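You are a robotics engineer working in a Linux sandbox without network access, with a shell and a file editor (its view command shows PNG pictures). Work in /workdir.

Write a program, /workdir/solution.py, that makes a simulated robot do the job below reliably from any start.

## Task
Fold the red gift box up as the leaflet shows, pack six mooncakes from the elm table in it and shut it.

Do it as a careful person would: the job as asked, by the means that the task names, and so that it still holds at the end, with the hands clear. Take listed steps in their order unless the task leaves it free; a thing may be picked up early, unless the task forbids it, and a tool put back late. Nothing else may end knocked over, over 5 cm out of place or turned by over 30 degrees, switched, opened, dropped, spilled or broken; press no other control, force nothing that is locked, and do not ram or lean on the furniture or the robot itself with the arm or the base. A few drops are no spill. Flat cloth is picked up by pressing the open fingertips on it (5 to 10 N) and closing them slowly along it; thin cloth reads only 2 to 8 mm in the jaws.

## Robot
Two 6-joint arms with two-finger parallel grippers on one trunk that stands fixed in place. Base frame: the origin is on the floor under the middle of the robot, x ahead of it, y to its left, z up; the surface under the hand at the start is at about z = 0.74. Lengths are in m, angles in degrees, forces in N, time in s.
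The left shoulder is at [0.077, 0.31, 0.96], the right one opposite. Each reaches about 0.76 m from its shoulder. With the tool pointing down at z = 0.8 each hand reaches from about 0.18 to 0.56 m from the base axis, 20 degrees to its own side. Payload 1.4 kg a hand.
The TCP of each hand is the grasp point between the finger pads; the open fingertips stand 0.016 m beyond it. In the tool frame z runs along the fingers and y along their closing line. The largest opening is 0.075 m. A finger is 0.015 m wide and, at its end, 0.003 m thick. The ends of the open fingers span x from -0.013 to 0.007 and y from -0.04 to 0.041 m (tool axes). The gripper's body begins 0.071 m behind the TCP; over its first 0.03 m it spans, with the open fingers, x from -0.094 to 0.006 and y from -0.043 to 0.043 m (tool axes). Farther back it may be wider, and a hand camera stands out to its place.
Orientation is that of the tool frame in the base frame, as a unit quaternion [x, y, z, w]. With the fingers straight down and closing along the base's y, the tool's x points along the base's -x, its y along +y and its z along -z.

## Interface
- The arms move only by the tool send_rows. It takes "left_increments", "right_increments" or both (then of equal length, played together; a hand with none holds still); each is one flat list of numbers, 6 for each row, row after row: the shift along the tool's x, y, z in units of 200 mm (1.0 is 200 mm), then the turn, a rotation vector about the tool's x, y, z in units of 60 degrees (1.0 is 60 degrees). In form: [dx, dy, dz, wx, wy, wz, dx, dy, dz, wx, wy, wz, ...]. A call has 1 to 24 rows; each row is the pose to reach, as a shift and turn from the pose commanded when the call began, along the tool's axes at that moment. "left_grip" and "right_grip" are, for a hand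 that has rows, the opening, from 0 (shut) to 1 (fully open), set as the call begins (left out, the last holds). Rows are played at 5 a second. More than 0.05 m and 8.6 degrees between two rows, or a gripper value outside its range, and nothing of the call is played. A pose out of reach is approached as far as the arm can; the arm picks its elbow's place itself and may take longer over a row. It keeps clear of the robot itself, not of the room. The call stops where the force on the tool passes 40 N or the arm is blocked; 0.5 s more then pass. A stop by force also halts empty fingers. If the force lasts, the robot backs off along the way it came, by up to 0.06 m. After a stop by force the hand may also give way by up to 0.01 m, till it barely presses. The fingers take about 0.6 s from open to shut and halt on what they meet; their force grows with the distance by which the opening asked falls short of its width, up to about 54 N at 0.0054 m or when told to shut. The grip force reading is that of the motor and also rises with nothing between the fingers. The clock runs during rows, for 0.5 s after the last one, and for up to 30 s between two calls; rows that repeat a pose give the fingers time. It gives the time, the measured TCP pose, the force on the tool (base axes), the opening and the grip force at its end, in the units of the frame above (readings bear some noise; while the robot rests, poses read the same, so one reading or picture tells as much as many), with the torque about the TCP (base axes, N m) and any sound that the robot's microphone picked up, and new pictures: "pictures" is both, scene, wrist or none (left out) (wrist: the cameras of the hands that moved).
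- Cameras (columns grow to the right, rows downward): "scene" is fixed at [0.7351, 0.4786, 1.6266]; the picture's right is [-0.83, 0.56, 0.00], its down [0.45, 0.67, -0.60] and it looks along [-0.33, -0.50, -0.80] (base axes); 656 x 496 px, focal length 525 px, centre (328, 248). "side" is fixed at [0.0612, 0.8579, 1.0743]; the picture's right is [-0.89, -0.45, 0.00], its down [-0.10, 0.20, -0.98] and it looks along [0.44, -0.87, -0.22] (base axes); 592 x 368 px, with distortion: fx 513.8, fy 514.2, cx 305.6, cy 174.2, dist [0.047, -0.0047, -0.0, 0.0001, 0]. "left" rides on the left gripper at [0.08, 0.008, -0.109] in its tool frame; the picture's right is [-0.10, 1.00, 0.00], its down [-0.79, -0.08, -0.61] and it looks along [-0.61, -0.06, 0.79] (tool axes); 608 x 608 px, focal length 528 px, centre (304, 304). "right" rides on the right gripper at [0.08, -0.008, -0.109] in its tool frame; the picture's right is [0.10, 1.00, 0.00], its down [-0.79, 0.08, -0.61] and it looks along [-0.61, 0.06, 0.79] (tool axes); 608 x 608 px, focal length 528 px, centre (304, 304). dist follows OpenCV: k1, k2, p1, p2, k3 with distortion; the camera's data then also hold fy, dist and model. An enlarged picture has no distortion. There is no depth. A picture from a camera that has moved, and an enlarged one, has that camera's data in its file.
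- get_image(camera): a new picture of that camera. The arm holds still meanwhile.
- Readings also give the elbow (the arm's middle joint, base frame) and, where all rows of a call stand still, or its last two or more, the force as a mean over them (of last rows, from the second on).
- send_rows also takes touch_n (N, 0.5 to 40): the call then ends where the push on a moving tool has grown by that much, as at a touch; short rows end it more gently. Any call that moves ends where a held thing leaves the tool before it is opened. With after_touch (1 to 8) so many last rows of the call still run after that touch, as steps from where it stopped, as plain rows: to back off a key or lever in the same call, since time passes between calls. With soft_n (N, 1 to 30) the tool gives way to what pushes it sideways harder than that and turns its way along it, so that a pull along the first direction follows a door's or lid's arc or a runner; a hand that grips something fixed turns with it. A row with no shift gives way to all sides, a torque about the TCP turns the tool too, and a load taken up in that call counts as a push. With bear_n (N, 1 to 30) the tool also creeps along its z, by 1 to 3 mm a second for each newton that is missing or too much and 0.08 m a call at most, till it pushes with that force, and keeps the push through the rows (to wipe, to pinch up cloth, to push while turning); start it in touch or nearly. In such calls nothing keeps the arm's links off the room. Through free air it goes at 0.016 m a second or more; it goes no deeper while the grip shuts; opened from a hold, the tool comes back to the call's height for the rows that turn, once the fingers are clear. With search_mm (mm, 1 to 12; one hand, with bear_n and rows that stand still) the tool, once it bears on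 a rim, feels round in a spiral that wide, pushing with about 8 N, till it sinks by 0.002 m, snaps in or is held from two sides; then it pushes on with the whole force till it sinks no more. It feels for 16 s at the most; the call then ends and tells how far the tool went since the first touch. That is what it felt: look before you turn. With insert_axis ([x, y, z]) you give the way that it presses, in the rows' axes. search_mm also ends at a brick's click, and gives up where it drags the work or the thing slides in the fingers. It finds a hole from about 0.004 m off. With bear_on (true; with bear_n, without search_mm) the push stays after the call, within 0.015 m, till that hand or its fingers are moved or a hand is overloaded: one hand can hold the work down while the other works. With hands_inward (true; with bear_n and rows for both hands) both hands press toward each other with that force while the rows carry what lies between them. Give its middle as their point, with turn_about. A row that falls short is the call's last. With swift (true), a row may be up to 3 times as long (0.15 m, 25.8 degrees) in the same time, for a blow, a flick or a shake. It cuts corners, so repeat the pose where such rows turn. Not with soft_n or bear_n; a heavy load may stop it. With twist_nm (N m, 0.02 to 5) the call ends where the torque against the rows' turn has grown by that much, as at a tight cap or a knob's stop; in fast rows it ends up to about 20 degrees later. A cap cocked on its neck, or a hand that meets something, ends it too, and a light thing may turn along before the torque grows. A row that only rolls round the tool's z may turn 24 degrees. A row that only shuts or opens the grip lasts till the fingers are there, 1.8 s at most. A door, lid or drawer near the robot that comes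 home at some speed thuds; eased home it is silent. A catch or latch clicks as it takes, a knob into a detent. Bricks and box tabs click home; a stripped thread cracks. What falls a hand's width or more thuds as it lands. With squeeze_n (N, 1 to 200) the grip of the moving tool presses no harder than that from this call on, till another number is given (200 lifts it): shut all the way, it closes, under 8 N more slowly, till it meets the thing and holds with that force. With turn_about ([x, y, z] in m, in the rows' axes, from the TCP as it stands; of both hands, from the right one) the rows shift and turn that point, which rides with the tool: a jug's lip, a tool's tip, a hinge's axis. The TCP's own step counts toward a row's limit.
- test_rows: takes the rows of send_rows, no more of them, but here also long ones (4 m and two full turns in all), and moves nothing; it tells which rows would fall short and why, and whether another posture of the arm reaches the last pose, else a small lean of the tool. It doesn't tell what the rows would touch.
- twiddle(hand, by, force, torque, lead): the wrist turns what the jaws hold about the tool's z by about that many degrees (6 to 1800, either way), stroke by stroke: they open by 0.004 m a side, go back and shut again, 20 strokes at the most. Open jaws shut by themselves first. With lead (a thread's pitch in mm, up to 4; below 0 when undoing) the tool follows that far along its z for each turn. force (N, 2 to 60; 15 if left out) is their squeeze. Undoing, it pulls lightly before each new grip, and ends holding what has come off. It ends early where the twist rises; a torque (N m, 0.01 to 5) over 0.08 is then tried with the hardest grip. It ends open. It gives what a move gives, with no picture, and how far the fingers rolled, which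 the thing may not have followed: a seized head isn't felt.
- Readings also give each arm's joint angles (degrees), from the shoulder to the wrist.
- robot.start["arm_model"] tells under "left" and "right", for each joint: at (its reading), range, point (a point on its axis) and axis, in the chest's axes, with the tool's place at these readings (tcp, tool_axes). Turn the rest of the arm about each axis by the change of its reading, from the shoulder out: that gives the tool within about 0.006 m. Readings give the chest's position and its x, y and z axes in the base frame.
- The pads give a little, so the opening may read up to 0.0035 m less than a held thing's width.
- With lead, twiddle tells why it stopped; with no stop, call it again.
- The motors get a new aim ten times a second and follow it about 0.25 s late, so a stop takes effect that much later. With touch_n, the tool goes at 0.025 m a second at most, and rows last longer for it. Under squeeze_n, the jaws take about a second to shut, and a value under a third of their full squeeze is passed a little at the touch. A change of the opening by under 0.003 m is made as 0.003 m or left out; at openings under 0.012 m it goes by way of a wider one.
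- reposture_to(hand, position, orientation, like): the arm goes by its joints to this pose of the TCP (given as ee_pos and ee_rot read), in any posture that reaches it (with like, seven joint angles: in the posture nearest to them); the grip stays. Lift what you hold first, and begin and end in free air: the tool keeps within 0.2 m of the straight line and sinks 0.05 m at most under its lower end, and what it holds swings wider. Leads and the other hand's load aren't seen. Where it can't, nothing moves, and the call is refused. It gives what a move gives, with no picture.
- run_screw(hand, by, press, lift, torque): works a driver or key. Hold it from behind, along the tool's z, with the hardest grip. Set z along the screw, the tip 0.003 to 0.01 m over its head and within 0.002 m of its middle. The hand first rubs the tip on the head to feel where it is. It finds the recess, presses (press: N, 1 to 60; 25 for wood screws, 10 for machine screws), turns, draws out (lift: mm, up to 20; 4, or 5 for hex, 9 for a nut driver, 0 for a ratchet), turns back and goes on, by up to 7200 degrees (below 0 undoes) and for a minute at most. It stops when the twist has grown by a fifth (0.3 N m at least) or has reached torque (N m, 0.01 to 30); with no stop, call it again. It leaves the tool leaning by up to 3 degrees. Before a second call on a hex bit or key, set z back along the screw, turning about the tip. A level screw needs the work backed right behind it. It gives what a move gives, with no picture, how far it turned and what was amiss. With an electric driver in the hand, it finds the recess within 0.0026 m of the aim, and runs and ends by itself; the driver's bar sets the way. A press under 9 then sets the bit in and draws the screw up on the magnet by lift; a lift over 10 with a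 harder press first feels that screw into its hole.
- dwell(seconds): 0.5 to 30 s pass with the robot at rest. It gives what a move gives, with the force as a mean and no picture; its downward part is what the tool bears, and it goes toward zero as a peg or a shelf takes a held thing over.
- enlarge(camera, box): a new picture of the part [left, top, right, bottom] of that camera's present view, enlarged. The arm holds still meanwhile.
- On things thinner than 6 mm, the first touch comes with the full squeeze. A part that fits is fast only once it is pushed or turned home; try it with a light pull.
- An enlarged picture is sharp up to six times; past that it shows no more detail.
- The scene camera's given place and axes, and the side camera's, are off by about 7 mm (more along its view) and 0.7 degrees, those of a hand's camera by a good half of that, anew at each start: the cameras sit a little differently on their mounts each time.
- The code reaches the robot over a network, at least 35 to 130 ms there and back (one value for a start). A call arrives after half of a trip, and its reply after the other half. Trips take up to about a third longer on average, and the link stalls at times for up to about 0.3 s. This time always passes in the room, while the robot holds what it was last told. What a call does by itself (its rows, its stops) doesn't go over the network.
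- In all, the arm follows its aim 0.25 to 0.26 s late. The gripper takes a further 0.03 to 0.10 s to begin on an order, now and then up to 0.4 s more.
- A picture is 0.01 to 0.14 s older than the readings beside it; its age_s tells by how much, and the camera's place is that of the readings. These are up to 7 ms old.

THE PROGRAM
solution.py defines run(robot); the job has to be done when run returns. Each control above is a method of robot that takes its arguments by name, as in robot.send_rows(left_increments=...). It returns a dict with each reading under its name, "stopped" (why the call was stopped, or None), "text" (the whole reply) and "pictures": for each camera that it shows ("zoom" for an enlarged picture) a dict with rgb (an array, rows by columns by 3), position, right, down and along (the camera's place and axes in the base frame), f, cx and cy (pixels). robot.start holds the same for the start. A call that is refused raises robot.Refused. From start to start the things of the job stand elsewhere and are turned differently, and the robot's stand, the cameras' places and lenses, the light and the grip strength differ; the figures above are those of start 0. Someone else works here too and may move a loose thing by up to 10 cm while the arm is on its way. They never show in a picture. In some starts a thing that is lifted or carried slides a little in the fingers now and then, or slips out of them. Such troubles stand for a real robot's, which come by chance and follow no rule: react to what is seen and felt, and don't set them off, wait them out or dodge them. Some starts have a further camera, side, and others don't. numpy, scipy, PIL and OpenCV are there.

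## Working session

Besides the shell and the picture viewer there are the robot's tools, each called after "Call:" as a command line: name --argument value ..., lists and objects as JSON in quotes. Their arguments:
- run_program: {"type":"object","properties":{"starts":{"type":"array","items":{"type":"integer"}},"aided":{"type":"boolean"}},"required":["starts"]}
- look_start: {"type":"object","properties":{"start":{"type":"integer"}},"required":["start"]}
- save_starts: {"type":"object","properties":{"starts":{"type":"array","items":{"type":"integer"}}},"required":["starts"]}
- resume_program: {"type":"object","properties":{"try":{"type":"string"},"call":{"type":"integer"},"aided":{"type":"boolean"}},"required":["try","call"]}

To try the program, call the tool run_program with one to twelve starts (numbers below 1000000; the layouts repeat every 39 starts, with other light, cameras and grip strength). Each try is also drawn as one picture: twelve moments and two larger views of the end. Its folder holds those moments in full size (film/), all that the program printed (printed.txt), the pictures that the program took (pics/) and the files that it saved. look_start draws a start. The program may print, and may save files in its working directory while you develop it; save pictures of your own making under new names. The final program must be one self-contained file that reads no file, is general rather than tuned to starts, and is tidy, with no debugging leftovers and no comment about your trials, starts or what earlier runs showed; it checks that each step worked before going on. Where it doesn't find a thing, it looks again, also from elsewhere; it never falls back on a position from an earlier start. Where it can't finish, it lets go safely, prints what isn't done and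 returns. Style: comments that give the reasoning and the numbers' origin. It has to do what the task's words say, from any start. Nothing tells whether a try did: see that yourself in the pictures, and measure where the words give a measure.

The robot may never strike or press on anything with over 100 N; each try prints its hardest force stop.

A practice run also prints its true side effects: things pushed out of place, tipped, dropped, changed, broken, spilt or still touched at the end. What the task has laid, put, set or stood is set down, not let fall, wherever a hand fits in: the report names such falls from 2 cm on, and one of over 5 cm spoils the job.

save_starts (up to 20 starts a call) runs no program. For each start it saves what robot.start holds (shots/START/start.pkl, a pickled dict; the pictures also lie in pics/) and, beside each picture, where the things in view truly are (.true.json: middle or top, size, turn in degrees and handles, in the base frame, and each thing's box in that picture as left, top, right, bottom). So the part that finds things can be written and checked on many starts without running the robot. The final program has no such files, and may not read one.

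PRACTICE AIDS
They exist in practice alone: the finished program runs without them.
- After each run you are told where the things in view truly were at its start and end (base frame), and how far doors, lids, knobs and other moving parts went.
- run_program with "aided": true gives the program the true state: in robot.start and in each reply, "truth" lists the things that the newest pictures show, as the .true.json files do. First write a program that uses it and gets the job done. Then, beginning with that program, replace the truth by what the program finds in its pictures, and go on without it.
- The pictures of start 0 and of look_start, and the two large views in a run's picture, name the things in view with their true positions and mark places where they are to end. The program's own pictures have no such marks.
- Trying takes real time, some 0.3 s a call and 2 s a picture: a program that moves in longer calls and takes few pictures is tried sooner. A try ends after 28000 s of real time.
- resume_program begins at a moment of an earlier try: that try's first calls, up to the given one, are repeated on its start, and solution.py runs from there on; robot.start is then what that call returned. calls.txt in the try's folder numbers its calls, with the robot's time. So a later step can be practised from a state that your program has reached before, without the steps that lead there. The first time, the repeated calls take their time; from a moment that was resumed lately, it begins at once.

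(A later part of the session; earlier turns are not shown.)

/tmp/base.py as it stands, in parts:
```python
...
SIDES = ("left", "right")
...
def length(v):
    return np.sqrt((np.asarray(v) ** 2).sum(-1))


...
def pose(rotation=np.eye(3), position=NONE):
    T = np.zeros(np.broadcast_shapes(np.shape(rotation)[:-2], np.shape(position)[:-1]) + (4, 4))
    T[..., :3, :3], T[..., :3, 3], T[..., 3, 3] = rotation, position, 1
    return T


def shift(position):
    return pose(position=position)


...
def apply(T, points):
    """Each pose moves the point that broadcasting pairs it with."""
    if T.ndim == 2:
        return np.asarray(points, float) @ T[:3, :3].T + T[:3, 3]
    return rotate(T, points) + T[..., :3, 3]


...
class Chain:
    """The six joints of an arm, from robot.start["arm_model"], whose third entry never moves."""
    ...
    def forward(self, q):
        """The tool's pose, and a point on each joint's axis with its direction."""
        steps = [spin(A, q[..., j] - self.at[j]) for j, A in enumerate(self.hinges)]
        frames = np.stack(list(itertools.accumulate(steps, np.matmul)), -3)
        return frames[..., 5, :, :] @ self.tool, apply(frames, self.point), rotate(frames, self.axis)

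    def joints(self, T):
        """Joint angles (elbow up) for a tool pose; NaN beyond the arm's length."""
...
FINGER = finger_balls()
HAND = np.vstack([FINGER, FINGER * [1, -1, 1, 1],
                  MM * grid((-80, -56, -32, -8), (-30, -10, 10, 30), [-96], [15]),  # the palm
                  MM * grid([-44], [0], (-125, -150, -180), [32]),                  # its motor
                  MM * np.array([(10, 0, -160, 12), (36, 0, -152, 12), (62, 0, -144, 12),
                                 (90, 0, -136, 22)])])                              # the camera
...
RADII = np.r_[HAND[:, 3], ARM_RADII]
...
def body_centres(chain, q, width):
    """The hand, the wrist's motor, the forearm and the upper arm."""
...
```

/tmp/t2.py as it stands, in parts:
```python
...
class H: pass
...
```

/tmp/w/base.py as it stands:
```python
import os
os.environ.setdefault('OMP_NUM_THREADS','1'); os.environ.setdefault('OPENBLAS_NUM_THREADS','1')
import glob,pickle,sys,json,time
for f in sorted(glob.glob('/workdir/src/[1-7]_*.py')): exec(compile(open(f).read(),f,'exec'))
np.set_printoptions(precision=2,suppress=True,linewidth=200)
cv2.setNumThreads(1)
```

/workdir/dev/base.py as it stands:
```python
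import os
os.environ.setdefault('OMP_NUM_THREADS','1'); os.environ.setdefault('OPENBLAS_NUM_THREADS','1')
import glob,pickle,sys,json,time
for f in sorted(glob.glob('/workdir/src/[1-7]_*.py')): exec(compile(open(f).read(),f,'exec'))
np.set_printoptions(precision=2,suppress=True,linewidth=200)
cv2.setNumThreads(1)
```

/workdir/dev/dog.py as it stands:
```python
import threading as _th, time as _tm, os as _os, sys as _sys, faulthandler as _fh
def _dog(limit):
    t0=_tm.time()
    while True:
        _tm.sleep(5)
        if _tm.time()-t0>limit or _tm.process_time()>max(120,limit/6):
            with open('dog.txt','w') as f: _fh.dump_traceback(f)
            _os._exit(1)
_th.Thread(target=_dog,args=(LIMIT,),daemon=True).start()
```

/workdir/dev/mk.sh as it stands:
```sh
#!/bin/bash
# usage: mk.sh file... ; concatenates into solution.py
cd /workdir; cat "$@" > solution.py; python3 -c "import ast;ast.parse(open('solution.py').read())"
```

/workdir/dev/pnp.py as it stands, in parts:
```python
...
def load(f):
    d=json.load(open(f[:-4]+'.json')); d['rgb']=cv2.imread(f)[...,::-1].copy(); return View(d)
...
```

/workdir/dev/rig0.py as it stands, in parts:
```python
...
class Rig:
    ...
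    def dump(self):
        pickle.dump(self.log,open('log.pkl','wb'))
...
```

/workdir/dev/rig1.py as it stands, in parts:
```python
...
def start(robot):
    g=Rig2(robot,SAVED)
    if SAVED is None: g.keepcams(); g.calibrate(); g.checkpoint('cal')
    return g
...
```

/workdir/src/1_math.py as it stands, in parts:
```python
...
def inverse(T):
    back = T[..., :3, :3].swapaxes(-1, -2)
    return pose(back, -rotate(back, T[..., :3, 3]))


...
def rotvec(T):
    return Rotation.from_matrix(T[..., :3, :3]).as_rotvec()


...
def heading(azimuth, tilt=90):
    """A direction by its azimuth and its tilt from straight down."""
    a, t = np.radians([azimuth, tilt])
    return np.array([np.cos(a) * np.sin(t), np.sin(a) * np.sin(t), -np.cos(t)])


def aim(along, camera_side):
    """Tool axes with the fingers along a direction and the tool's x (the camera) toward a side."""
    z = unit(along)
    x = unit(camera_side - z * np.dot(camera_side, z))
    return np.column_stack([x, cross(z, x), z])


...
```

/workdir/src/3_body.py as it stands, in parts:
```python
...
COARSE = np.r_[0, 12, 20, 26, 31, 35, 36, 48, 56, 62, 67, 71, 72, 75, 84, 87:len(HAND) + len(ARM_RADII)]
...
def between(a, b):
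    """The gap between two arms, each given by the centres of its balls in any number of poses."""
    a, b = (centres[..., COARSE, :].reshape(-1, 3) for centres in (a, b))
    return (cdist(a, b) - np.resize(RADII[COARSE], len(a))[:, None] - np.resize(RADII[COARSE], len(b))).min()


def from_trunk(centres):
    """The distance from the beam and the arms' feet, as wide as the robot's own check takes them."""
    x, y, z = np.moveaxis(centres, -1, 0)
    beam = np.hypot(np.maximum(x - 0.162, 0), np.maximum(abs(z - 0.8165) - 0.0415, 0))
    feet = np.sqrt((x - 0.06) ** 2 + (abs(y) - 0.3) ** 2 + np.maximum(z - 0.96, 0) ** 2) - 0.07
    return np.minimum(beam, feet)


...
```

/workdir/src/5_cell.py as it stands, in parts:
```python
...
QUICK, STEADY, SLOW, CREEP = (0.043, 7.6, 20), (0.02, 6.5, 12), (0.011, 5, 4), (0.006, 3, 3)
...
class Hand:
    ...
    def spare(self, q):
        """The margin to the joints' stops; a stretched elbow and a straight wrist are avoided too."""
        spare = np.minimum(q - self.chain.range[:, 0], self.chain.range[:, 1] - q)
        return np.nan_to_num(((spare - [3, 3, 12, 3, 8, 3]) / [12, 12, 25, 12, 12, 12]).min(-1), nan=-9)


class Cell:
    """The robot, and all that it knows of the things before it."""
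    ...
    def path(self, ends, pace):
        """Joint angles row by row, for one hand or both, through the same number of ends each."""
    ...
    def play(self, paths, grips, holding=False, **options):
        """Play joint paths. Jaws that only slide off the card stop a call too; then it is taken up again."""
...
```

```bash
cd /workdir; cat > /tmp/w/arm.py <<'EOF'
exec(open('/workdir/dev/base.py').read())
from scipy.optimize import least_squares
D=pickle.load(open('/workdir/runs/089_start32/data.pkl','rb')); start=D['start']
chest=pose(np.transpose(start["chest axes"]), start["chest position"]); C={s:Chain(start["arm_model"][s],chest) for s in SIDES}
Q=[];free=[]
for A,B,t in D['data']:
    m=re.findall(r'short: row 2 \(row 2: the arm would meet the other arm; short by ([\d.]+) m and ([\d.]+)',t)
    if len(m)==2:
        a,b=float(m[0][0]),float(m[1][0])
        Q.append((C['left'].joints(shift(a*Y)@A[1]),C['right'].joints(shift(-b*Y)@B[1]),a,b))
    elif 'every' in t: free.append((C['left'].joints(A[1]),C['right'].joints(B[1])))
ab=np.array([q[2:] for q in Q]); print(len(Q),len(free),np.percentile(ab[:,0]-ab[:,1],[1,10,50,90,99])*1000)
ok=abs(ab[:,0]-ab[:,1])<.008
ql,qr=np.array([q[0] for q in Q])[ok],np.array([q[1] for q in Q])[ok]
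a,b=body_centres(C['left'],ql,.075),body_centres(C['right'],qr,.075)
G=length(a[:,:,None]-b[:,None])-RADII[:,None]-RADII
g=G.min((1,2)); print(len(g),np.percentile(g,[0,1,10,25,50,75,90,99,100])*1000)
def lab(i): return 'fing' if i<2*len(FINGER) else 'palm' if i<2*len(FINGER)+16 else 'motor' if i<len(HAND)-4 else 'cam' if i<len(HAND) else 'arm%d'%(i-len(HAND))
d=collections.defaultdict(list)
for k in range(len(g)):
    i,j=np.unravel_index(G[k].argmin(),G[k].shape); d[tuple(sorted((lab(i),lab(j))))].append(g[k]*1000)
for k,v in sorted(d.items(),key=lambda kv:-len(kv[1])): print(k,len(v),np.percentile(v,[0,25,50,75,100]).round())
fl,fr=np.array(free).transpose(1,0,2)
a2,b2=body_centres(C['left'],fl,.075),body_centres(C['right'],fr,.075)
print('free',np.percentile((length(a2[:,:,None]-b2[:,None])-RADII[:,None]-RADII).min((1,2)),[0,5,25,50])*1000)
pickle.dump((ql,qr,fl,fr,start),open('/tmp/w/arm.pkl','wb'))
EOF
python3 /tmp/w/arm.py
```

```text
585 97 [-21.   -2.6   2.   15.   23. ]
363 [-44.85 -38.84 -28.29 -22.19 -15.02  -2.57  15.64  42.96  52.78]
('fing', 'palm') 71 [-23. -18. -14.  -6.  53.]
('fing', 'fing') 58 [-18. -12.  -4.  13.  49.]
('cam', 'motor') 50 [-45. -30. -22.  -6.  38.]
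('fing', 'motor') 47 [-38. -31. -23. -17.  53.]
('palm', 'palm') 31 [-25. -21. -17. -14.  28.]
('cam', 'palm') 30 [-33. -23. -20. -13.  26.]
('cam', 'fing') 13 [-26. -23. -18. -14.  16.]
('motor', 'palm') 11 [-33. -28. -24. -21.  26.]
('arm1', 'cam') 8 [-28. -18. -13.  -8.   3.]
('arm1', 'palm') 7 [-24.  -7.  -1.   9.  25.]
('cam', 'cam') 5 [-21. -21. -17. -11.  19.]
('arm1', 'motor') 5 [-12. -11.  -4.  18.  28.]
('arm1', 'fing') 5 [-3. -0.  6. 11. 13.]
('arm0', 'arm1') 4 [-24. -14.  -4.   5.  10.]
('arm0', 'cam') 3 [-27. -26. -24. -20. -15.]
('arm3', 'arm6') 3 [-30. -23. -15. -11.  -7.]
('arm1', 'arm3') 3 [-2. -1.  0. 11. 22.]
('arm3', 'cam') 2 [-20. -19. -18. -17. -15.]
('arm2', 'cam') 1 [-24. -24. -24. -24. -24.]
('arm2', 'fing') 1 [10. 10. 10. 10. 10.]
('arm0', 'fing') 1 [-3. -3. -3. -3. -3.]
('arm1', 'arm1') 1 [-26. -26. -26. -26. -26.]
('arm1', 'arm4') 1 [-3. -3. -3. -3. -3.]
('arm3', 'arm9') 1 [3. 3. 3. 3. 3.]
('arm0', 'palm') 1 [15. 15. 15. 15. 15.]
free [-76.18 -59.04 -44.96 -26.57]
```

```bash
cd /workdir; python3 - <<'EOF'
s=open('/tmp/w/arm.py').read()
s=s.replace("Q.append((C['left'].joints(shift(a*Y)@A[1]),C['right'].joints(shift(-b*Y)@B[1]),a,b))","Q.append((C['left'].joints(shift(a*Y)@A[1]),C['right'].joints(B[0]),a,b)); Q.append((C['left'].joints(A[0]),C['right'].joints(shift(-b*Y)@B[1]),a,b))")
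s=s.replace("C['right'].joints(B[1])))","C['right'].joints(B[0])))").replace("<.008","<1")
open('/tmp/w/arm.py','w').write(s)
EOF
python3 /tmp/w/arm.py
```

```text
1170 97 [-21.  -3.   2.  15.  23.]
1170 [-39.97 -16.77  13.52  29.36  44.28  57.1   69.61  97.3  117.28]
('fing', 'fing') 509 [-18.  37.  48.  60. 117.]
('fing', 'palm') 188 [-20.  27.  42.  52.  98.]
('cam', 'fing') 124 [-30.  15.  34.  55. 104.]
('cam', 'palm') 120 [-21.  23.  40.  53. 100.]
('cam', 'cam') 69 [-4. 26. 45. 54. 92.]
('arm1', 'fing') 38 [ 9. 27. 36. 55. 83.]
('arm1', 'palm') 24 [ 5. 22. 35. 49. 76.]
('cam', 'motor') 22 [-40.  31.  47.  61. 110.]
('arm1', 'cam') 19 [ 18.  28.  39.  54. 100.]
('arm1', 'motor') 14 [ 4. 14. 37. 42. 56.]
('palm', 'palm') 11 [21. 28. 35. 43. 56.]
('arm1', 'arm3') 8 [39. 51. 55. 62. 70.]
('fing', 'motor') 7 [-12.  61.  74.  77.  88.]
('arm1', 'arm1') 4 [-12.   2.   7.   9.  15.]
('arm1', 'arm2') 4 [20. 25. 31. 36. 38.]
('arm0', 'cam') 4 [-5. -1. 16. 35. 43.]
('arm0', 'fing') 2 [51. 51. 52. 53. 54.]
('motor', 'palm') 2 [57. 57. 57. 57. 57.]
('arm0', 'arm1') 1 [15. 15. 15. 15. 15.]
free [-57.53 -33.37 -15.18   1.04]
```

```bash
cd /workdir; cat > /tmp/w/arm2.py <<'EOF'
exec(open('/workdir/dev/base.py').read())
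D=pickle.load(open('/workdir/runs/089_start32/data.pkl','rb')); start=D['start']
chest=pose(np.transpose(start["chest axes"]), start["chest position"]); C={s:Chain(start["arm_model"][s],chest) for s in SIDES}
def skel(s,T):
    c=C[s]; T,p,a=c.forward(c.joints(T)); w=apply(T,c.wrist_in_tool)
    P=[p[1],p[2],p[3],w,apply(T,[-.044,0,-.07]),T[:3,3]]
    return np.vstack([np.linspace(P[i],P[i+1],12) for i in range(5)])
for hyp in (1,2):
    R=[];F=[]
    for A,B,t in D['data']:
        m=re.findall(r'short: row 2 \(row 2: the arm would meet the other arm; short by ([\d.]+) m and ([\d.]+)',t)
        if len(m)==2:
            a,b=float(m[0][0]),float(m[1][0])
            d=cdist(skel('left',shift(a*Y)@A[1]),skel('right',shift(-b*Y)@B[1] if hyp==1 else B[0])); i,j=np.unravel_index(d.argmin(),d.shape)
            R.append((d.min(),min(i,j)//12,max(i,j)//12,a,b))
        elif 'every' in t: F.append(cdist(skel('left',A[1]),skel('right',B[1] if hyp==1 else B[0])).min())
    R=np.array(R); print(hyp,np.percentile(R[:,0],[0,5,25,50,75,95,100])*1000,'free',np.percentile(F,[0,5,25,50])*1000)
    for k in sorted(set(map(tuple,R[:,1:3]))):
        v=R[(R[:,1:3]==k).all(1),0]; print('  ',k,len(v),np.percentile(v,[0,25,50,75,100])*1000)
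print(np.percentile(R[:,3],[0,5,25,50,75,95,100]))
print(collections.Counter((R[:,3]*1000).round()).most_common(20))
EOF
python3 /tmp/w/arm2.py
```

```text
1 [  2.11  15.65  50.68  81.07 107.47 134.92 193.19] free [ 4.81  9.47 28.25 64.9 ]
   (np.float64(0.0), np.float64(1.0)) 1 [77.69 77.69 77.69 77.69 77.69]
   (np.float64(1.0), np.float64(1.0)) 15 [ 50.68  66.86  83.81 125.78 145.23]
   (np.float64(1.0), np.float64(2.0)) 5 [ 86.04 107.51 118.47 122.51 149.06]
   (np.float64(2.0), np.float64(2.0)) 11 [115.56 119.79 124.24 131.08 143.59]
   (np.float64(2.0), np.float64(3.0)) 29 [100.64 117.01 126.22 133.72 161.6 ]
   (np.float64(2.0), np.float64(4.0)) 1 [128.32 128.32 128.32 128.32 128.32]
   (np.float64(3.0), np.float64(3.0)) 85 [ 26.14  91.   103.17 118.11 147.55]
   (np.float64(3.0), np.float64(4.0)) 118 [  4.53  56.61  88.2  111.92 154.31]
   (np.float64(4.0), np.float64(4.0)) 320 [  2.11  38.54  62.2   86.88 193.19]
2 [ 69.35 105.45 135.82 153.89 168.35 191.27 233.5 ] free [ 7.89 42.91 70.61 85.64]
   (np.float64(1.0), np.float64(1.0)) 6 [146.59 155.56 161.78 164.28 180.22]
   (np.float64(1.0), np.float64(2.0)) 4 [127.06 146.22 155.04 167.24 196.54]
   (np.float64(2.0), np.float64(2.0)) 11 [127.71 147.87 152.57 168.41 181.77]
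   (np.float64(2.0), np.float64(3.0)) 29 [127.92 152.21 173.36 183.1  195.99]
   (np.float64(2.0), np.float64(4.0)) 3 [149.67 154.64 159.6  167.07 174.53]
   (np.float64(3.0), np.float64(3.0)) 85 [ 89.99 145.11 158.1  170.81 191.38]
   (np.float64(3.0), np.float64(4.0)) 122 [ 82.02 145.92 160.59 171.25 226.4 ]
   (np.float64(4.0), np.float64(4.0)) 325 [ 69.35 124.73 145.98 163.29 233.5 ]
[0.01 0.03 0.06 0.09 0.12 0.16 0.19]
[(np.float64(61.0), 28), (np.float64(73.0), 22), (np.float64(108.0), 21), (np.float64(120.0), 17), (np.float64(37.0), 17), (np.float64(72.0), 15), (np.float64(131.0), 14), (np.float64(25.0), 14), (np.float64(85.0), 12), (np.float64(132.0), 12), (np.float64(38.0), 11), (np.float64(109.0), 11), (np.float64(84.0), 11), (np.float64(13.0), 11), (np.float64(156.0), 11), (np.float64(86.0), 10), (np.float64(133.0), 10), (np.float64(119.0), 9), (np.float64(24.0), 8), (np.float64(90.0), 8)]
```

```bash
cd /workdir; cat > /tmp/w/arm3.py <<'EOF'
exec(open('/workdir/dev/base.py').read())
from scipy.optimize import least_squares
D=pickle.load(open('/workdir/runs/089_start32/data.pkl','rb')); start=D['start']
chest=pose(np.transpose(start["chest axes"]), start["chest position"]); C={s:Chain(start["arm_model"][s],chest) for s in SIDES}
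L=[];R=[];isb=[]
for A,B,t in D['data']:
    m=re.findall(r'short: row 2 \(row 2: the arm would meet the other arm; short by ([\d.]+) m and ([\d.]+)',t)
    if len(m)==2:
        a,b=float(m[0][0]),float(m[1][0])
        if max(a,b)>.185: continue
        L.append(shift((a-.003)*Y)@A[1]); R.append(shift(-(b-.003)*Y)@B[1]); isb.append(1)
    elif 'every' in t: L.append(A[1]); R.append(B[1]); isb.append(0)
isb=np.array(isb,bool)
F={s:C[s].forward(C[s].joints(np.array(T))) for s,T in (('left',L),('right',R))}
def balls(s,x):
    T,p,a=F[s]; w=apply(T,C[s].wrist_in_tool)
    u=np.linspace(0,1,7)[:,None,None]
    segs=[(p[:,1],p[:,2],x[0]),(p[:,2],p[:,3],x[1]),(p[:,3],w,x[2]),(apply(T,x[4:7]*[1,C[s].point[0,1]/.3,1]),apply(T,x[7:10]*[1,C[s].point[0,1]/.3,1]),x[3])]
    c=[a_+(b_-a_)*u for a_,b_,r in segs]; r=[np.full(7,r) for *_,r in segs]
    for k in range(10,len(x),4): c.append(apply(T,x[k:k+3]*[1,C[s].point[0,1]/.3,1])[None]); r.append(x[k+3:k+4])
    return np.concatenate(c).transpose(1,0,2),np.concatenate(r)
def gap(x):
    a,r=balls('left',x); b,_=balls('right',x)
    return (length(a[:,:,None]-b[:,None])-r[:,None]-r)
def res(x):
    g=gap(x).min((1,2)); return np.where(isb,g,np.minimum(g,0))/.008
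for extra in ([],[.08,0,-.11,.04],[.08,0,-.11,.04,0,0,0,.02]):
    x0=np.array([.05,.05,.06,.055,-.044,0,-.166,-.03,0,-.08]+extra)
    s=least_squares(res,x0,loss='cauchy',x_scale=.01,diff_step=None,max_nfev=60)
    r=res(s.x)*8; print((s.x*1000).round(),s.cost,np.percentile(r[isb],[1,5,25,50,75,95,99]).round(),np.percentile(r[~isb],[1,10,25,50]).round())
EOF
python3 /tmp/w/arm3.py
```

```text
[-139.    1.   61.   54.  -57.    9. -175.  -30.    7. -120.] 482.5056902345055 [-36. -25.  -9.   2.  14.  55.  81.] [-97. -71. -52.  -7.]
[  43. -321.   63.   49.  -42.    2. -119.  -61.    3. -224.  118.    8.  -78.   -9.] 398.7481464819424 [-38. -24. -10.   1.   9.  29.  58.] [-100.  -73.  -47.   -0.]
[  45. -234.   61.   53.  -38.    6. -127.  -58.    7. -174.  127.    2.  -84.  -12.  -69.  -94.   20.    8.] 365.4324427611683 [-38. -24.  -9.   1.   9.  22.  40.] [-97. -68. -47.  -3.]
```

```bash
cd /workdir; cat >> /tmp/w/arm3.py <<'EOF'
EOF
sed -n '1,/^F=/p' /tmp/w/arm3.py > /tmp/w/arm4.py; cat >> /tmp/w/arm4.py <<'EOF'
def pts(s):
    T,p,a=F[s]; w=apply(T,C[s].wrist_in_tool)
    return dict(el=p[:,2],f2=(p[:,2]+p[:,3])/2,j4=p[:,3],j45=(p[:,3]+w)/2,m5=w+.05*a[:,4],w=w,m6=apply(T,[-.044,0,-.12]),palm=apply(T,[-.044,0,-.07]),tcp=T[:,:3,3],cam=apply(T,[.085,0,-.115]))
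a,b=pts('left'),pts('right'); K=list(a)
for i,k in enumerate(K):
    for l in K[i:]:
        d=np.minimum(length(a[k]-b[l]),length(a[l]-b[k]))*1000
        print(k,l,np.percentile(d[isb],[0,2,10,25,50]).round(),np.percentile(d[~isb],[0,10,50]).round())
EOF
python3 /tmp/w/arm4.py
```

```text
el el [213. 297. 347. 365. 381.] [216. 251. 309.]
el f2 [116. 200. 269. 300. 322.] [117. 165. 225.]
el j4 [ 96. 120. 224. 274. 306.] [ 96. 136. 201.]
el j45 [112. 145. 239. 287. 321.] [115. 148. 208.]
el m5 [ 98. 182. 253. 306. 340.] [116. 159. 235.]
el w [124. 169. 255. 302. 338.] [122. 169. 229.]
el m6 [154. 213. 282. 327. 359.] [142. 197. 258.]
el palm [194. 256. 313. 353. 387.] [175. 235. 293.]
el tcp [260. 315. 357. 401. 435.] [212. 285. 342.]
el cam [176. 225. 269. 314. 358.] [ 85. 184. 266.]
f2 f2 [125. 164. 233. 250. 265.] [ 47. 110. 184.]
f2 j4 [ 53.  98. 150. 186. 211.] [ 13.  60. 127.]
f2 j45 [ 70. 104. 159. 192. 217.] [ 19.  84. 135.]
f2 m5 [ 58. 115. 169. 202. 235.] [ 27.  92. 155.]
f2 w [ 93. 120. 169. 202. 228.] [ 47. 105. 151.]
f2 m6 [115. 146. 188. 223. 247.] [ 45. 134. 178.]
f2 palm [140. 178. 216. 248. 275.] [ 82. 173. 209.]
f2 tcp [204. 231. 268. 295. 326.] [150. 229. 266.]
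f2 cam [ 81. 143. 182. 213. 249.] [ 85. 130. 197.]
j4 j4 [ 84. 115. 133. 147. 164.] [ 49.  70. 161.]
j4 j45 [ 82. 113. 128. 139. 152.] [ 24.  63. 153.]
j4 m5 [ 71.  86. 100. 124. 151.] [ 19.  68. 145.]
j4 w [ 90. 117. 129. 138. 149.] [ 29.  70. 150.]
j4 m6 [ 87. 123. 135. 147. 158.] [ 42.  84. 158.]
j4 palm [100. 127. 148. 163. 179.] [ 61. 119. 171.]
j4 tcp [131. 159. 186. 210. 231.] [124. 161. 224.]
j4 cam [ 40.  69. 102. 128. 169.] [ 74. 107. 150.]
j45 j45 [ 95. 112. 126. 137. 149.] [ 50.  77. 156.]
j45 m5 [ 64.  78.  93. 111. 132.] [ 25.  68. 142.]
j45 w [ 90. 108. 118. 128. 139.] [ 26.  70. 151.]
j45 m6 [ 91. 107. 118. 126. 136.] [ 35.  68. 140.]
j45 palm [ 80. 107. 124. 136. 149.] [ 46.  86. 150.]
j45 tcp [101. 130. 154. 176. 199.] [ 92. 128. 197.]
j45 cam [ 29.  51.  75. 101. 145.] [ 49.  88. 130.]
m5 m5 [ 53.  79. 105. 136. 164.] [ 20.  81. 157.]
m5 w [ 62.  71.  89. 105. 127.] [ 24.  58. 142.]
m5 m6 [ 62.  72.  88. 105. 125.] [ 14.  53. 123.]
m5 palm [ 61.  84.  97. 110. 131.] [ 20.  56. 128.]
m5 tcp [ 75.  98. 123. 147. 172.] [ 69.  98. 165.]
m5 cam [ 19.  43.  65.  92. 134.] [ 26.  71. 117.]
w w [ 94. 105. 113. 125. 138.] [ 43.  83. 153.]
w m6 [ 83.  92. 102. 112. 124.] [ 23.  65. 135.]
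w palm [ 71.  89. 101. 110. 127.] [ 20.  63. 134.]
w tcp [ 78. 103. 122. 146. 167.] [ 65.  97. 172.]
w cam [ 16.  36.  54.  82. 123.] [ 36.  72. 115.]
m6 m6 [ 59.  75.  90. 104. 120.] [ 39.  85. 126.]
m6 palm [ 41.  55.  70.  87. 106.] [ 17.  65. 122.]
m6 tcp [ 36.  63.  86. 108. 131.] [ 34.  71. 146.]
m6 cam [  3.  22.  43.  70. 110.] [29. 58. 93.]
palm palm [ 17.  34.  56.  81. 105.] [ 13.  80. 130.]
palm tcp [ 10.  35.  54.  76. 100.] [ 48.  71. 133.]
palm cam [ 12.  32.  54.  82. 117.] [ 9. 51. 95.]
tcp tcp [  8.  28.  53.  69. 100.] [120. 123. 136.]
tcp cam [ 25.  59.  90. 115. 146.] [ 13.  61. 125.]
cam cam [ 10.  41.  82. 120. 166.] [ 13.  72. 122.]
```

```bash
cd /workdir; sed -n '1,/^F=/p' /tmp/w/arm3.py > /tmp/w/arm5.py; cat >> /tmp/w/arm5.py <<'EOF'
# radii for my own balls, by class
Q={s:C[s].joints(np.array(T))[isb] for s,T in (('left',L),('right',R))}
a,b=(body_centres(C[s],Q[s],.075)[:,COARSE] for s in SIDES)
d=length(a[:,:,None]-b[:,None])
def cl(i): return 0 if i<2*len(FINGER) else 1 if i<2*len(FINGER)+16 else 2+i-(len(HAND)-7) if i<len(HAND)-4 else 5 if i<len(HAND) else 6+min(i-len(HAND),5)
K=np.array([cl(i) for i in COARSE]); print(K)
def res(x): r=x[K]; return (d-r[:,None]-r).min((1,2))/.008
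x0=np.array([0,0,.04,.05,.05,0,.04,.03,.05,.06,.05,.05])
s=least_squares(res,x0,loss='cauchy',x_scale=.01,bounds=(-.05,.1)); r=res(s.x)*8
print((s.x*1000).round(),s.cost,np.percentile(r,[0,1,5,25,50,75,95,99,100]).round())
g=(d-s.x[K][:,None]-s.x[K]).reshape(len(d),-1).argmin(1); i,j=np.divmod(g,len(K))
dd=collections.defaultdict(list)
for p,q,v in zip(K[i],K[j],r): dd[min(p,q),max(p,q)].append(v)
for k,v in sorted(dd.items()): print(tuple(map(int,k)),len(v),np.percentile(v,[0,50,100]).round())
phys=(d-RADII[COARSE][:,None]-RADII[COARSE]).min((1,2))*1000
print('physical gap where residual is high',sorted(zip(r.round().tolist(),phys.round().tolist()))[-25:])
EOF
python3 /tmp/w/arm5.py
```

```text
[ 0  0  0  0  0  0  0  0  0  0  0  0  1  1  1  1  2  3  4  5  5  5  5  6  7  8  9 10 11 11 11 11 11 11 11]
[  6.  11. -39.   9.  39.   4.  28.  21.  41.  59. -21.  -2.] 242.05511451707287 [-35. -21. -14.  -5.   0.   9.  31.  48.  57.]
(0, 0) 94 [-9.  0. 47.]
(0, 1) 141 [-17.  -0.  55.]
(0, 4) 24 [-16.   2.  45.]
(0, 5) 10 [-2.  7. 57.]
(0, 6) 4 [-2.  3. 20.]
(0, 7) 6 [-9. 15. 28.]
(0, 8) 2 [-1. -1. -0.]
(0, 9) 3 [-12.  -1.  15.]
(1, 1) 49 [-15.  -1.  30.]
(1, 4) 13 [-9. 10. 54.]
(1, 5) 33 [-11.   2.  20.]
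(1, 6) 4 [ 5. 10. 15.]
(1, 7) 8 [-13.  11.  26.]
(1, 9) 1 [-14. -14. -14.]
(4, 5) 52 [-23.  -1.  57.]
(4, 7) 19 [-13.   1.  35.]
(4, 9) 1 [-8. -8. -8.]
(5, 5) 4 [-1.  8. 12.]
(5, 6) 5 [-15. -10.   5.]
(5, 7) 7 [-7.  5. 23.]
(5, 8) 4 [-21. -13.  -6.]
(5, 9) 12 [-27.  -7.  33.]
(6, 7) 3 [-14.  -3.  -0.]
(7, 8) 5 [-8. -2.  8.]
(7, 9) 34 [-15.  -2.  22.]
(8, 9) 8 [-35.  10.  23.]
(9, 9) 32 [-26.   3.  45.]
(9, 11) 5 [-11.   3.  57.]
physical gap where residual is high [(33.0, 22.0), (33.0, 27.0), (33.0, 34.0), (35.0, 22.0), (35.0, 23.0), (35.0, 26.0), (36.0, 28.0), (37.0, 26.0), (37.0, 45.0), (40.0, 31.0), (40.0, 33.0), (40.0, 33.0), (41.0, 36.0), (41.0, 41.0), (44.0, 34.0), (45.0, 42.0), (45.0, 47.0), (47.0, 39.0), (47.0, 46.0), (54.0, 42.0), (54.0, 52.0), (55.0, 54.0), (57.0, 13.0), (57.0, 40.0), (57.0, 47.0)]
```

```bash
cd /workdir; cat > dev/e57.py <<'EOF'
import pickle, time
def run(robot):
    c=Cell(robot); H=c.hands; start=robot.start
    rng=np.random.default_rng(int(abs(start['left_ee_pos'][0])*1e4)); data=[]; out=open('out.txt','w')
    def sample(s,p,ds,u):
        for _ in range(300):
            az=rng.uniform(-180,180); t=rng.uniform(0,55); R=aim(heading(az,t),heading(rng.uniform(0,360)))
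            Ts=np.array([pose(R,p+d*u) for d in ds])
            q=H[s].chain.joints(Ts)
            if H[s].spare(q).min()>0 and (from_trunk(body_centres(H[s].chain,q,.075)[:,:-4])-RADII[:-4]).min()>.01 and body_centres(H[s].chain,q,.075)[:,:len(HAND),2].min()>.82: return Ts,q
        return None,None
    def rows(s,Ts):
        st=inverse(H[s].read)@Ts
        return np.hstack([st[:,:3,3]/.2,rotvec(st)/np.radians(60)]).ravel().tolist()
    c.play(c.path({'left':[H['left'].chain.joints(pose(aim(-Z,-X),[.25,.5,.98]))]},QUICK),{})
    t0=time.time()
    for i in range(22):
        p=np.array([rng.uniform(.32,.48),rng.uniform(-.1,.03),.86])
        B,q=sample('right',p,[0],Y)
        if B is None: continue
        c.play(c.path({'right':q},QUICK),{'right':.06})
        there=body_centres(H['right'].chain,H['right'].q,.06)
        for j in range(30):
            A,qa=sample('left',p+rng.uniform(-1,1,3)*[.1,0,.04],[.3,.15,0],Y)
            if A is None or between(body_centres(H['left'].chain,qa[0],.075),there)<.08: continue
            r=robot.test_rows(left_increments=rows('left',A[[0,2]]))
            data.append((A[[0,2]],H['right'].read,H['right'].chain.forward(H['right'].command)[0],r['text']))
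        if time.time()-t0>400: break
    pickle.dump(dict(start={k:v for k,v in start.items() if k!='pictures'},data=data),open('data.pkl','wb'))
EOF
echo "LIMIT=900" > /tmp/limit.py; dev/mk.sh src/[1-5]_*.py /tmp/limit.py dev/dog.py dev/e57.py
```

```text
(no output)
```

Call:
run_program --starts '[32]'

```text
start 32: the program ran to its end; ended at 173 s after 559 calls; force stops 0; side effects: none; picture: runs/090_start32/film.png
truly, at the start (base frame, m): red gift box middle [0.422, 0.037, 0.741], turned -179.0 degrees; mooncake middle [0.487, -0.297, 0.753], turned -10.0 degrees; red gift box inside top [0.422, 0.035, 0.743], turned -179.0 degrees; mooncake middle [0.638, -0.2, 0.753], turned 44.0 degrees; mooncake middle [0.501, 0.286, 0.753], turned -73.0 degrees; mooncake middle [0.642, 0.145, 0.753], turned 20.0 degrees; mooncake middle [0.407, -0.313, 0.753], turned -39.0 degrees; mooncake middle [0.353, 0.274, 0.753], turned -104.0 degrees; red gift box right lid wing middle [0.317, -0.152, 0.741], turned to 0.0 degrees (shut 90.0, open 0.0); red gift box right back ear middle [0.306, -0.059, 0.741], turned to 0.0 degrees (shut 90.0, open 0.0); red gift box lid middle [0.425, -0.147, 0.741], turned to 0.0 degrees (shut 90.0, open 0.0); red gift box back wall middle [0.423, -0.058, 0.741], turned to -0.0 degrees (shut 90.0, open 0.0); red gift box right side middle [0.305, 0.035, 0.741], turned to 0.0 degrees (shut 90.0, open 0.0); red gift box lid flap middle [0.426, -0.233, 0.741], turned to 0.0 degrees (shut 90.0, open 0.0); green lead middle [0.393, 0.445, 0.742]; wide green plug middle [0.372, 0.559, 0.744], turned -107.0 degrees
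truly, at the end (base frame, m): red gift box middle [0.422, 0.037, 0.741], turned -179.0 degrees; mooncake middle [0.487, -0.297, 0.753], turned -10.0 degrees; red gift box inside top [0.422, 0.035, 0.743], turned -179.0 degrees; mooncake middle [0.638, -0.2, 0.753], turned 44.0 degrees; mooncake middle [0.501, 0.286, 0.753], turned -73.0 degrees; mooncake middle [0.642, 0.145, 0.753], turned 20.0 degrees; mooncake middle [0.407, -0.313, 0.753], turned -39.0 degrees; mooncake middle [0.353, 0.274, 0.753], turned -104.0 degrees; red gift box back wall middle [0.423, -0.058, 0.741], turned to -0.0 degrees (shut 90.0, open 0.0); red gift box lid middle [0.425, -0.147, 0.741], turned to 0.0 degrees (shut 90.0, open 0.0); red gift box left back ear middle [0.54, -0.055, 0.741], turned to 0.0 degrees (shut 90.0, open 0.0); red gift box left lid wing middle [0.532, -0.149, 0.741], turned to 0.0 degrees (shut 90.0, open 0.0); red gift box right back ear middle [0.306, -0.059, 0.741], turned to 0.0 degrees (shut 90.0, open 0.0); red gift box right lid wing middle [0.317, -0.152, 0.741], turned to 0.0 degrees (shut 90.0, open 0.0); red gift box left side middle [0.539, 0.039, 0.741], turned to 0.0 degrees (shut 90.0, open 0.0); red gift box lid flap middle [0.426, -0.233, 0.741], turned to 0.0 degrees (shut 90.0, open 0.0)
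truly, parts that move: red gift box right lid wing turns from 90 (shut) to 0 (open) degrees: 0 at the start, 0 to 0 on the way, 0 at the end; red gift box right back ear turns from 90 (shut) to 0 (open) degrees: 0 at the start, 0 to 0 on the way, 0 at the end; red gift box lid turns from 90 (shut) to 0 (open) degrees: 0 at the start, 0 to 0 on the way, 0 at the end; red gift box back wall turns from 90 (shut) to 0 (open) degrees: -0 at the start, -0 to -0 on the way, -0 at the end; red gift box right side turns from 90 (shut) to 0 (open) degrees: 0 at the start, 0 to 0 on the way, 0 at the end; red gift box lid flap turns from 90 (shut) to 0 (open) degrees: 0 at the start, 0 to 0 on the way, 0 at the end; red gift box left lid wing turns from 90 (shut) to 0 (open) degrees: 0 at the start, 0 to 0 on the way, 0 at the end; red gift box left back ear turns from 90 (shut) to 0 (open) degrees: 0 at the start, 0 to 0 on the way, 0 at the end
```

```bash
cd /workdir; cat > /tmp/w/arm6.py <<'EOF'
exec(open('/workdir/dev/base.py').read())
from scipy.optimize import least_squares
D=pickle.load(open('/workdir/runs/090_start32/data.pkl','rb')); start=D['start']
chest=pose(np.transpose(start["chest axes"]), start["chest position"]); C={s:Chain(start["arm_model"][s],chest) for s in SIDES}
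print(collections.Counter(re.sub(r'[\d.]+','#',t[-1])[:80] for t in D['data']).most_common(12))
L=[];R=[];isb=[]
for A,B,Bc,t in D['data']:
    m=re.findall(r'short: row 2 \(row 2: the arm would meet the other arm; short by ([\d.]+) m and ([\d.]+)',t)
    if m: L.append(shift((float(m[0][0])-.005)*Y)@A[1]); R.append(B); isb.append(1)
    elif 'every' in t: L.append(A[1]); R.append(B); isb.append(0)
isb=np.array(isb,bool)
Q={s:C[s].joints(np.array(T)) for s,T in (('left',L),('right',R))}
a,b=(body_centres(C[s],Q[s],w) for s,w in zip(SIDES,(.075,.06)))
G=length(a[:,:,None]-b[:,None])-RADII[:,None]-RADII; g=G.min((1,2))
print(np.percentile(g[isb],[0,1,10,25,50,75,90,99,100])*1000,'free',np.percentile(g[~isb],[0,1,10,25,50])*1000 if (~isb).any() else '')
def lab(i): return 'fing' if i<2*len(FINGER) else 'palm' if i<2*len(FINGER)+16 else 'motor' if i<len(HAND)-4 else 'cam' if i<len(HAND) else 'arm%d'%(i-len(HAND))
d=collections.defaultdict(list)
for k in np.flatnonzero(isb):
    i,j=np.unravel_index(G[k].argmin(),G[k].shape); d[tuple(sorted((lab(i),lab(j))))].append(g[k]*1000)
for k,v in sorted(d.items(),key=lambda kv:-len(kv[1])): print(k,len(v),np.percentile(v,[0,25,50,75,100]).round())
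EOF
python3 /tmp/w/arm6.py
```

```text
[('left hand would fall short: row # (row #: the arm would meet the other arm; shor', 435), ('every row is in reach', 99), ('left hand would fall short: row # (row #: joint # at its end (# is at the should', 1), ("left hand would fall short: row # (row #: the arm can't take that pose from this", 1)]
[-43.71 -34.42 -22.28 -17.59  -7.13  10.42  33.3   66.54  74.39] free [-31.91 -31.67 -21.7  -18.4  -12.01]
('fing', 'palm') 125 [-22. -15.  -7.  14.  67.]
('fing', 'fing') 74 [-19. -10.  -0.  11.  53.]
('cam', 'motor') 47 [-44. -26. -18.  -3.  53.]
('palm', 'palm') 45 [-26. -21. -17.   8.  43.]
('cam', 'palm') 30 [-34. -22. -14.   6.  53.]
('arm1', 'motor') 17 [-7.  1.  5. 11. 61.]
('cam', 'cam') 17 [-28. -20. -15.  -4.  11.]
('arm1', 'cam') 16 [-25. -19. -17. -13.   2.]
('fing', 'motor') 16 [-31. -20.  -6.  22.  74.]
('arm1', 'arm3') 13 [ 3. 11. 16. 33. 36.]
('motor', 'palm') 8 [-39. -27.  13.  54.  63.]
('cam', 'fing') 7 [-19. -12.  -7.   4.  28.]
('arm1', 'arm1') 4 [-24. -23. -21. -20. -18.]
('arm1', 'palm') 3 [-6. -1.  4.  5.  7.]
('arm0', 'cam') 3 [-35. -27. -19. -15. -12.]
('arm3', 'arm6') 2 [-18. -14.  -9.  -4.   0.]
('arm0', 'arm1') 2 [-1. -1. -0. -0. -0.]
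('arm2', 'arm3') 2 [49. 54. 58. 63. 68.]
('arm1', 'arm4') 1 [-3. -3. -3. -3. -3.]
('arm1', 'arm2') 1 [1. 1. 1. 1. 1.]
('arm1', 'arm6') 1 [-9. -9. -9. -9. -9.]
('arm3', 'arm3') 1 [46. 46. 46. 46. 46.]
```

```bash
cd /workdir; cat >> /tmp/w/arm6.py <<'EOF'
def pts(s):
    T,p,a=C[s].forward(Q[s]); w=apply(T,C[s].wrist_in_tool)
    return dict(f2=(p[:,2]+p[:,3])/2,f3=(p[:,2]+3*p[:,3])/4,j4=p[:,3],j45=(p[:,3]+w)/2,m5=w+.05*a[:,4],w=w,m6=apply(T,[-.044,0,-.12]),palm=apply(T,[-.044,0,-.07]),tcp=T[:,:3,3],cam=apply(T,[.085,0,-.115]))
a,b=pts('left'),pts('right'); K=list(a)
hi=isb&(g>.015); lo=~hi; print(hi.sum())
for i,k in enumerate(K):
    for l in K[i:]:
        d=np.minimum(length(a[k]-b[l]),length(a[l]-b[k]))*1000
        if np.percentile(d[hi],25)<160: print(k,l,np.percentile(d[hi],[0,10,25,50,75,100]).round(),np.percentile(d[lo],[0,2,10,50]).round())
idx=np.flatnonzero(hi)
rows=[(A,t) for A,B,Bc,t in D['data'] if 'meet the other' in t and 'row 2 (row 2' in t or 'every' in t]
for k in idx[np.argsort(-g[idx])][:14]: print(round(g[k]*1000),Q['left'][k].round(),Q['right'][k].round(),rows[k][1][60:120])
EOF
python3 /tmp/w/arm6.py | tail -45
```

```text
('arm1', 'palm') 3 [-6. -1.  4.  5.  7.]
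('arm0', 'cam') 3 [-35. -27. -19. -15. -12.]
('arm3', 'arm6') 2 [-18. -14.  -9.  -4.   0.]
('arm0', 'arm1') 2 [-1. -1. -0. -0. -0.]
('arm2', 'arm3') 2 [49. 54. 58. 63. 68.]
('arm1', 'arm4') 1 [-3. -3. -3. -3. -3.]
('arm1', 'arm2') 1 [1. 1. 1. 1. 1.]
('arm1', 'arm6') 1 [-9. -9. -9. -9. -9.]
('arm3', 'arm3') 1 [46. 46. 46. 46. 46.]
92
j4 j4 [124. 139. 149. 168. 189. 264.] [113. 122. 135. 166.]
j4 j45 [119. 135. 145. 160. 181. 259.] [115. 125. 133. 157.]
j4 m5 [103. 119. 132. 153. 180. 292.] [ 91.  96. 104. 149.]
j4 w [125. 141. 148. 161. 183. 259.] [118. 132. 140. 157.]
j45 j45 [126. 135. 145. 154. 181. 251.] [118. 124. 132. 151.]
j45 m5 [ 92. 113. 122. 137. 178. 282.] [ 84.  86.  91. 133.]
j45 w [121. 133. 139. 148. 177. 247.] [119. 124. 129. 143.]
j45 m6 [126. 138. 146. 157. 170. 250.] [110. 124. 132. 147.]
m5 w [ 96. 115. 124. 133. 185. 267.] [ 75.  79.  88. 124.]
m5 m6 [101. 125. 137. 155. 203. 270.] [ 74.  82.  94. 128.]
m5 palm [115. 147. 158. 178. 197. 284.] [ 80.  99. 113. 142.]
w w [123. 130. 137. 147. 183. 242.] [113. 120. 125. 140.]
w m6 [117. 128. 134. 143. 162. 242.] [ 94. 106. 114. 132.]
w palm [112. 134. 144. 155. 170. 252.] [ 90. 101. 116. 140.]
w cam [ 73. 105. 147. 196. 251. 291.] [ 40.  45.  61. 129.]
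m6 m6 [122. 133. 140. 151. 174. 241.] [ 63.  90. 103. 127.]
m6 palm [ 97. 130. 138. 150. 166. 241.] [ 52.  73.  88. 119.]
m6 cam [ 80. 100. 146. 188. 250. 293.] [ 16.  27.  45. 113.]
palm palm [102. 131. 145. 157. 176. 240.] [ 10.  53.  73. 113.]
palm tcp [ 96. 134. 152. 171. 192. 235.] [ 42.  62.  75. 106.]
palm cam [ 95. 116. 143. 196. 252. 297.] [  8.  31.  57. 117.]
74 [ 20.   9. 114.  57.  90.  -8.] [ 53.  40.  86.  57. 122.  -5.]  the other arm; short by 0.283 m and 0.0 degrees; no clear p
68 [ 24.  11. 116.  52.  90. -82.] [ 53.  40.  86.  57. 122.  -5.]  the other arm; short by 0.288 m and 0.0 degrees; no clear p
68 [ 11.  18. 119.  29.  44. -71.] [ 53.  40.  86.  57. 122.  -5.]  the other arm; short by 0.211 m and 0.0 degrees; no clear p
67 [ 15.  11. 116.  53.  62. -99.] [ 53.  40.  86.  57. 122.  -5.]  the other arm; short by 0.246 m and 0.0 degrees; no clear p
67 [ 18.   8. 122.  26.  80. -60.] [ 53.  40.  86.  57. 122.  -5.]  the other arm; short by 0.263 m and 0.0 degrees; no clear p
66 [ 14.  19. 109.  60.  64.  -5.] [ 53.  40.  86.  57. 122.  -5.]  the other arm; short by 0.236 m and 0.0 degrees; no clear p
63 [  20.   16.  106.   54.   75. -100.] [ 53.  40.  86.  57. 122.  -5.]  the other arm; short by 0.245 m and 0.0 degrees; no clear p
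63 [ 17.  16. 111.  75.  57. -83.] [ 53.  40.  86.  57. 122.  -5.]  the other arm; short by 0.249 m and 0.0 degrees; no clear p
61 [ 15.  18. 104.  58.  91. -79.] [ 52.  51.  65.  61. 115. -49.]  the other arm; short by 0.27 m and 0.0 degrees; no clear po
61 [ 34.  26. 119.  -0. 133.  35.] [ 41.  28.  97.  48. 113.  33.]  the other arm; short by 0.24 m and 0.0 degrees; no clear po
59 [ 27.   6. 128.  47.  87.  66.] [ 53.  40.  86.  57. 122.  -5.]  the other arm; short by 0.213 m and 0.0 degrees; no clear p
56 [ 16.  21. 101.  51.  76.  21.] [ 53.  40.  86.  57. 122.  -5.]  the other arm; short by 0.221 m and 0.0 degrees; no clear p
53 [ 35.  20. 113.  34.  98. -91.] [ 41.  28.  97.  48. 113.  33.]  the other arm; short by 0.231 m and 0.0 degrees; no clear p
53 [ 28.  19. 102.  53.  95.  90.] [  49.   11.  123.   38.   96. -108.]  the other arm; short by 0.189 m and 0.0 degrees; another po
```

```bash
cd /workdir; sed -n '1,/^G=length/p' /tmp/w/arm6.py > /tmp/w/arm7.py; cat >> /tmp/w/arm7.py <<'EOF'
def segs(s):
    T,p,a=C[s].forward(Q[s]); w=apply(T,C[s].wrist_in_tool); u=np.linspace(0,1,14)[:,None,None]
    P=[p[:,1],p[:,2],p[:,3],w,apply(T,[-.044,0,-.11])]
    return np.array([P[i]+(P[i+1]-P[i])*u for i in range(4)]).transpose(2,0,1,3)
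A_,B_=segs('left'),segs('right')
d=length(A_[:,:,None,:,None]-B_[:,None,:,None,:]).min((3,4))
hi=isb&(g>.012)
for i in range(4):
    for j in range(i,4):
        v=np.minimum(d[:,i,j],d[:,j,i])*1000; print(i,j,np.percentile(v[hi],[0,10,25,50,75,100]).round(),np.percentile(v[~hi],[0,2,10,50]).round())
def res(x):
    r=x[:4]; m=np.minimum((d-r[:,None]-r).min((1,2)),g+x[4]); return np.where(isb,m,np.minimum(m,0))/.008
s=least_squares(res,[.06,.06,.06,.055,.018],loss='soft_l1',x_scale=.01); r=res(s.x)*8
print((s.x*1000).round(),s.cost,np.percentile(r[isb],[0,1,5,25,50,75,95,99,100]).round(),np.percentile(r[~isb],[0,10,50]).round())
for k in np.argsort(-r)[:12]: print(r[k].round(),round(g[k]*1000),Q['left'][k].round(),Q['right'][k].round(),(np.minimum(d[k],d[k].T)[np.triu_indices(4)]*1000).round())
print(start['arm_model']['left']['point'],start['left_elbow'],C['left'].forward(C['left'].at)[1][2])
EOF
python3 /tmp/w/arm7.py
```

```text
[('left hand would fall short: row # (row #: the arm would meet the other arm; shor', 435), ('every row is in reach', 99), ('left hand would fall short: row # (row #: joint # at its end (# is at the should', 1), ("left hand would fall short: row # (row #: the arm can't take that pose from this", 1)]
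0 0 [381. 396. 411. 425. 444. 508.] [293. 336. 379. 415.]
0 1 [222. 271. 305. 333. 350. 383.] [ 98. 139. 209. 307.]
0 2 [222. 271. 305. 334. 350. 382.] [ 98. 138. 208. 307.]
0 3 [252. 298. 325. 346. 369. 396.] [137. 163. 223. 322.]
1 1 [124. 136. 148. 164. 183. 255.] [ 58.  90. 128. 159.]
1 2 [119. 133. 143. 154. 178. 253.] [ 58.  89. 126. 149.]
1 3 [125. 141. 147. 160. 176. 256.] [104. 120. 135. 152.]
2 2 [119. 129. 134. 144. 174. 242.] [112. 117. 124. 138.]
2 3 [115. 126. 130. 140. 159. 241.] [ 93. 103. 113. 129.]
3 3 [114. 126. 130. 138. 159. 240.] [ 52.  82.  96. 121.]
[36.  3. 66. 40. 17.] 343.40528043191176 [-27. -18. -14.  -6.  -0.   7.  42.  65.  77.] [-15.  -5.   0.]
77.0 68 [ 11.  18. 119.  29.  44. -71.] [ 53.  40.  86.  57. 122.  -5.] [433. 312. 312. 330. 211. 211. 205. 211. 182. 182.]
70.0 53 [ 28.  19. 102.  53.  95.  90.] [  49.   11.  123.   38.   96. -108.] [498. 365. 365. 378. 252. 247. 249. 242. 241. 240.]
70.0 53 [ 2. 43. 87. 65. 64. 76.] [ 52.  51.  65.  61. 115. -49.] [418. 252. 252. 279. 219. 219. 232. 240. 225. 215.]
69.0 52 [  6.  30.  94.  57.  63. -61.] [ 52.  51.  65.  61. 115. -49.] [411. 280. 280. 307. 206. 206. 211. 209. 185. 184.]
66.0 49 [10. 46. 64. 57. 69. 28.] [ 52.  51.  65.  61. 115. -49.] [393. 222. 222. 252. 184. 184. 214. 225. 221. 215.]
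61.0 66 [ 14.  19. 109.  60.  64.  -5.] [ 53.  40.  86.  57. 122.  -5.] [425. 305. 305. 325. 196. 193. 190. 193. 172. 172.]
57.0 40 [ 27.  21. 114.   4.  70.   6.] [35. 40. 81. 72. 95. 42.] [444. 379. 380. 396. 212. 195. 185. 189. 164. 164.]
57.0 40 [ 4. 36. 86. 47. 88. 64.] [ 52.  51.  65.  61. 115. -49.] [412. 267. 267. 295. 214. 214. 238. 233. 236. 236.]
56.0 38 [14. 43. 83. 39. 43. 56.] [ 49.  33.  94.  33. 104. -51.] [438. 272. 272. 286. 232. 223. 223. 234. 219. 190.]
56.0 56 [ 16.  21. 101.  51.  76.  21.] [ 53.  40.  86.  57. 122.  -5.] [420. 298. 298. 321. 193. 187. 187. 187. 180. 180.]
55.0 38 [ 14.   6. 135.   0.  64.  27.] [ 53.  40.  86.  57. 122.  -5.] [444. 336. 336. 344. 202. 199. 197. 196. 175. 175.]
55.0 38 [11. 30. 89. 59. 84. 72.] [ 49.  33.  94.  33. 104. -51.] [450. 313. 313. 327. 255. 253. 256. 239. 233. 219.]
[[0.06, 0.3, -0.0409], [0.0767, 0.311, 0.0], [0.0767, 0.311, 0.0], [0.0962, 0.3237, 0.263], [0.3058, 0.4614, 0.2901], [0.3393, 0.4834, 0.2164], [0.3062, 0.4623, 0.1808]] [0.0961, 0.324, 1.223] [0.1  0.32 1.22]
```

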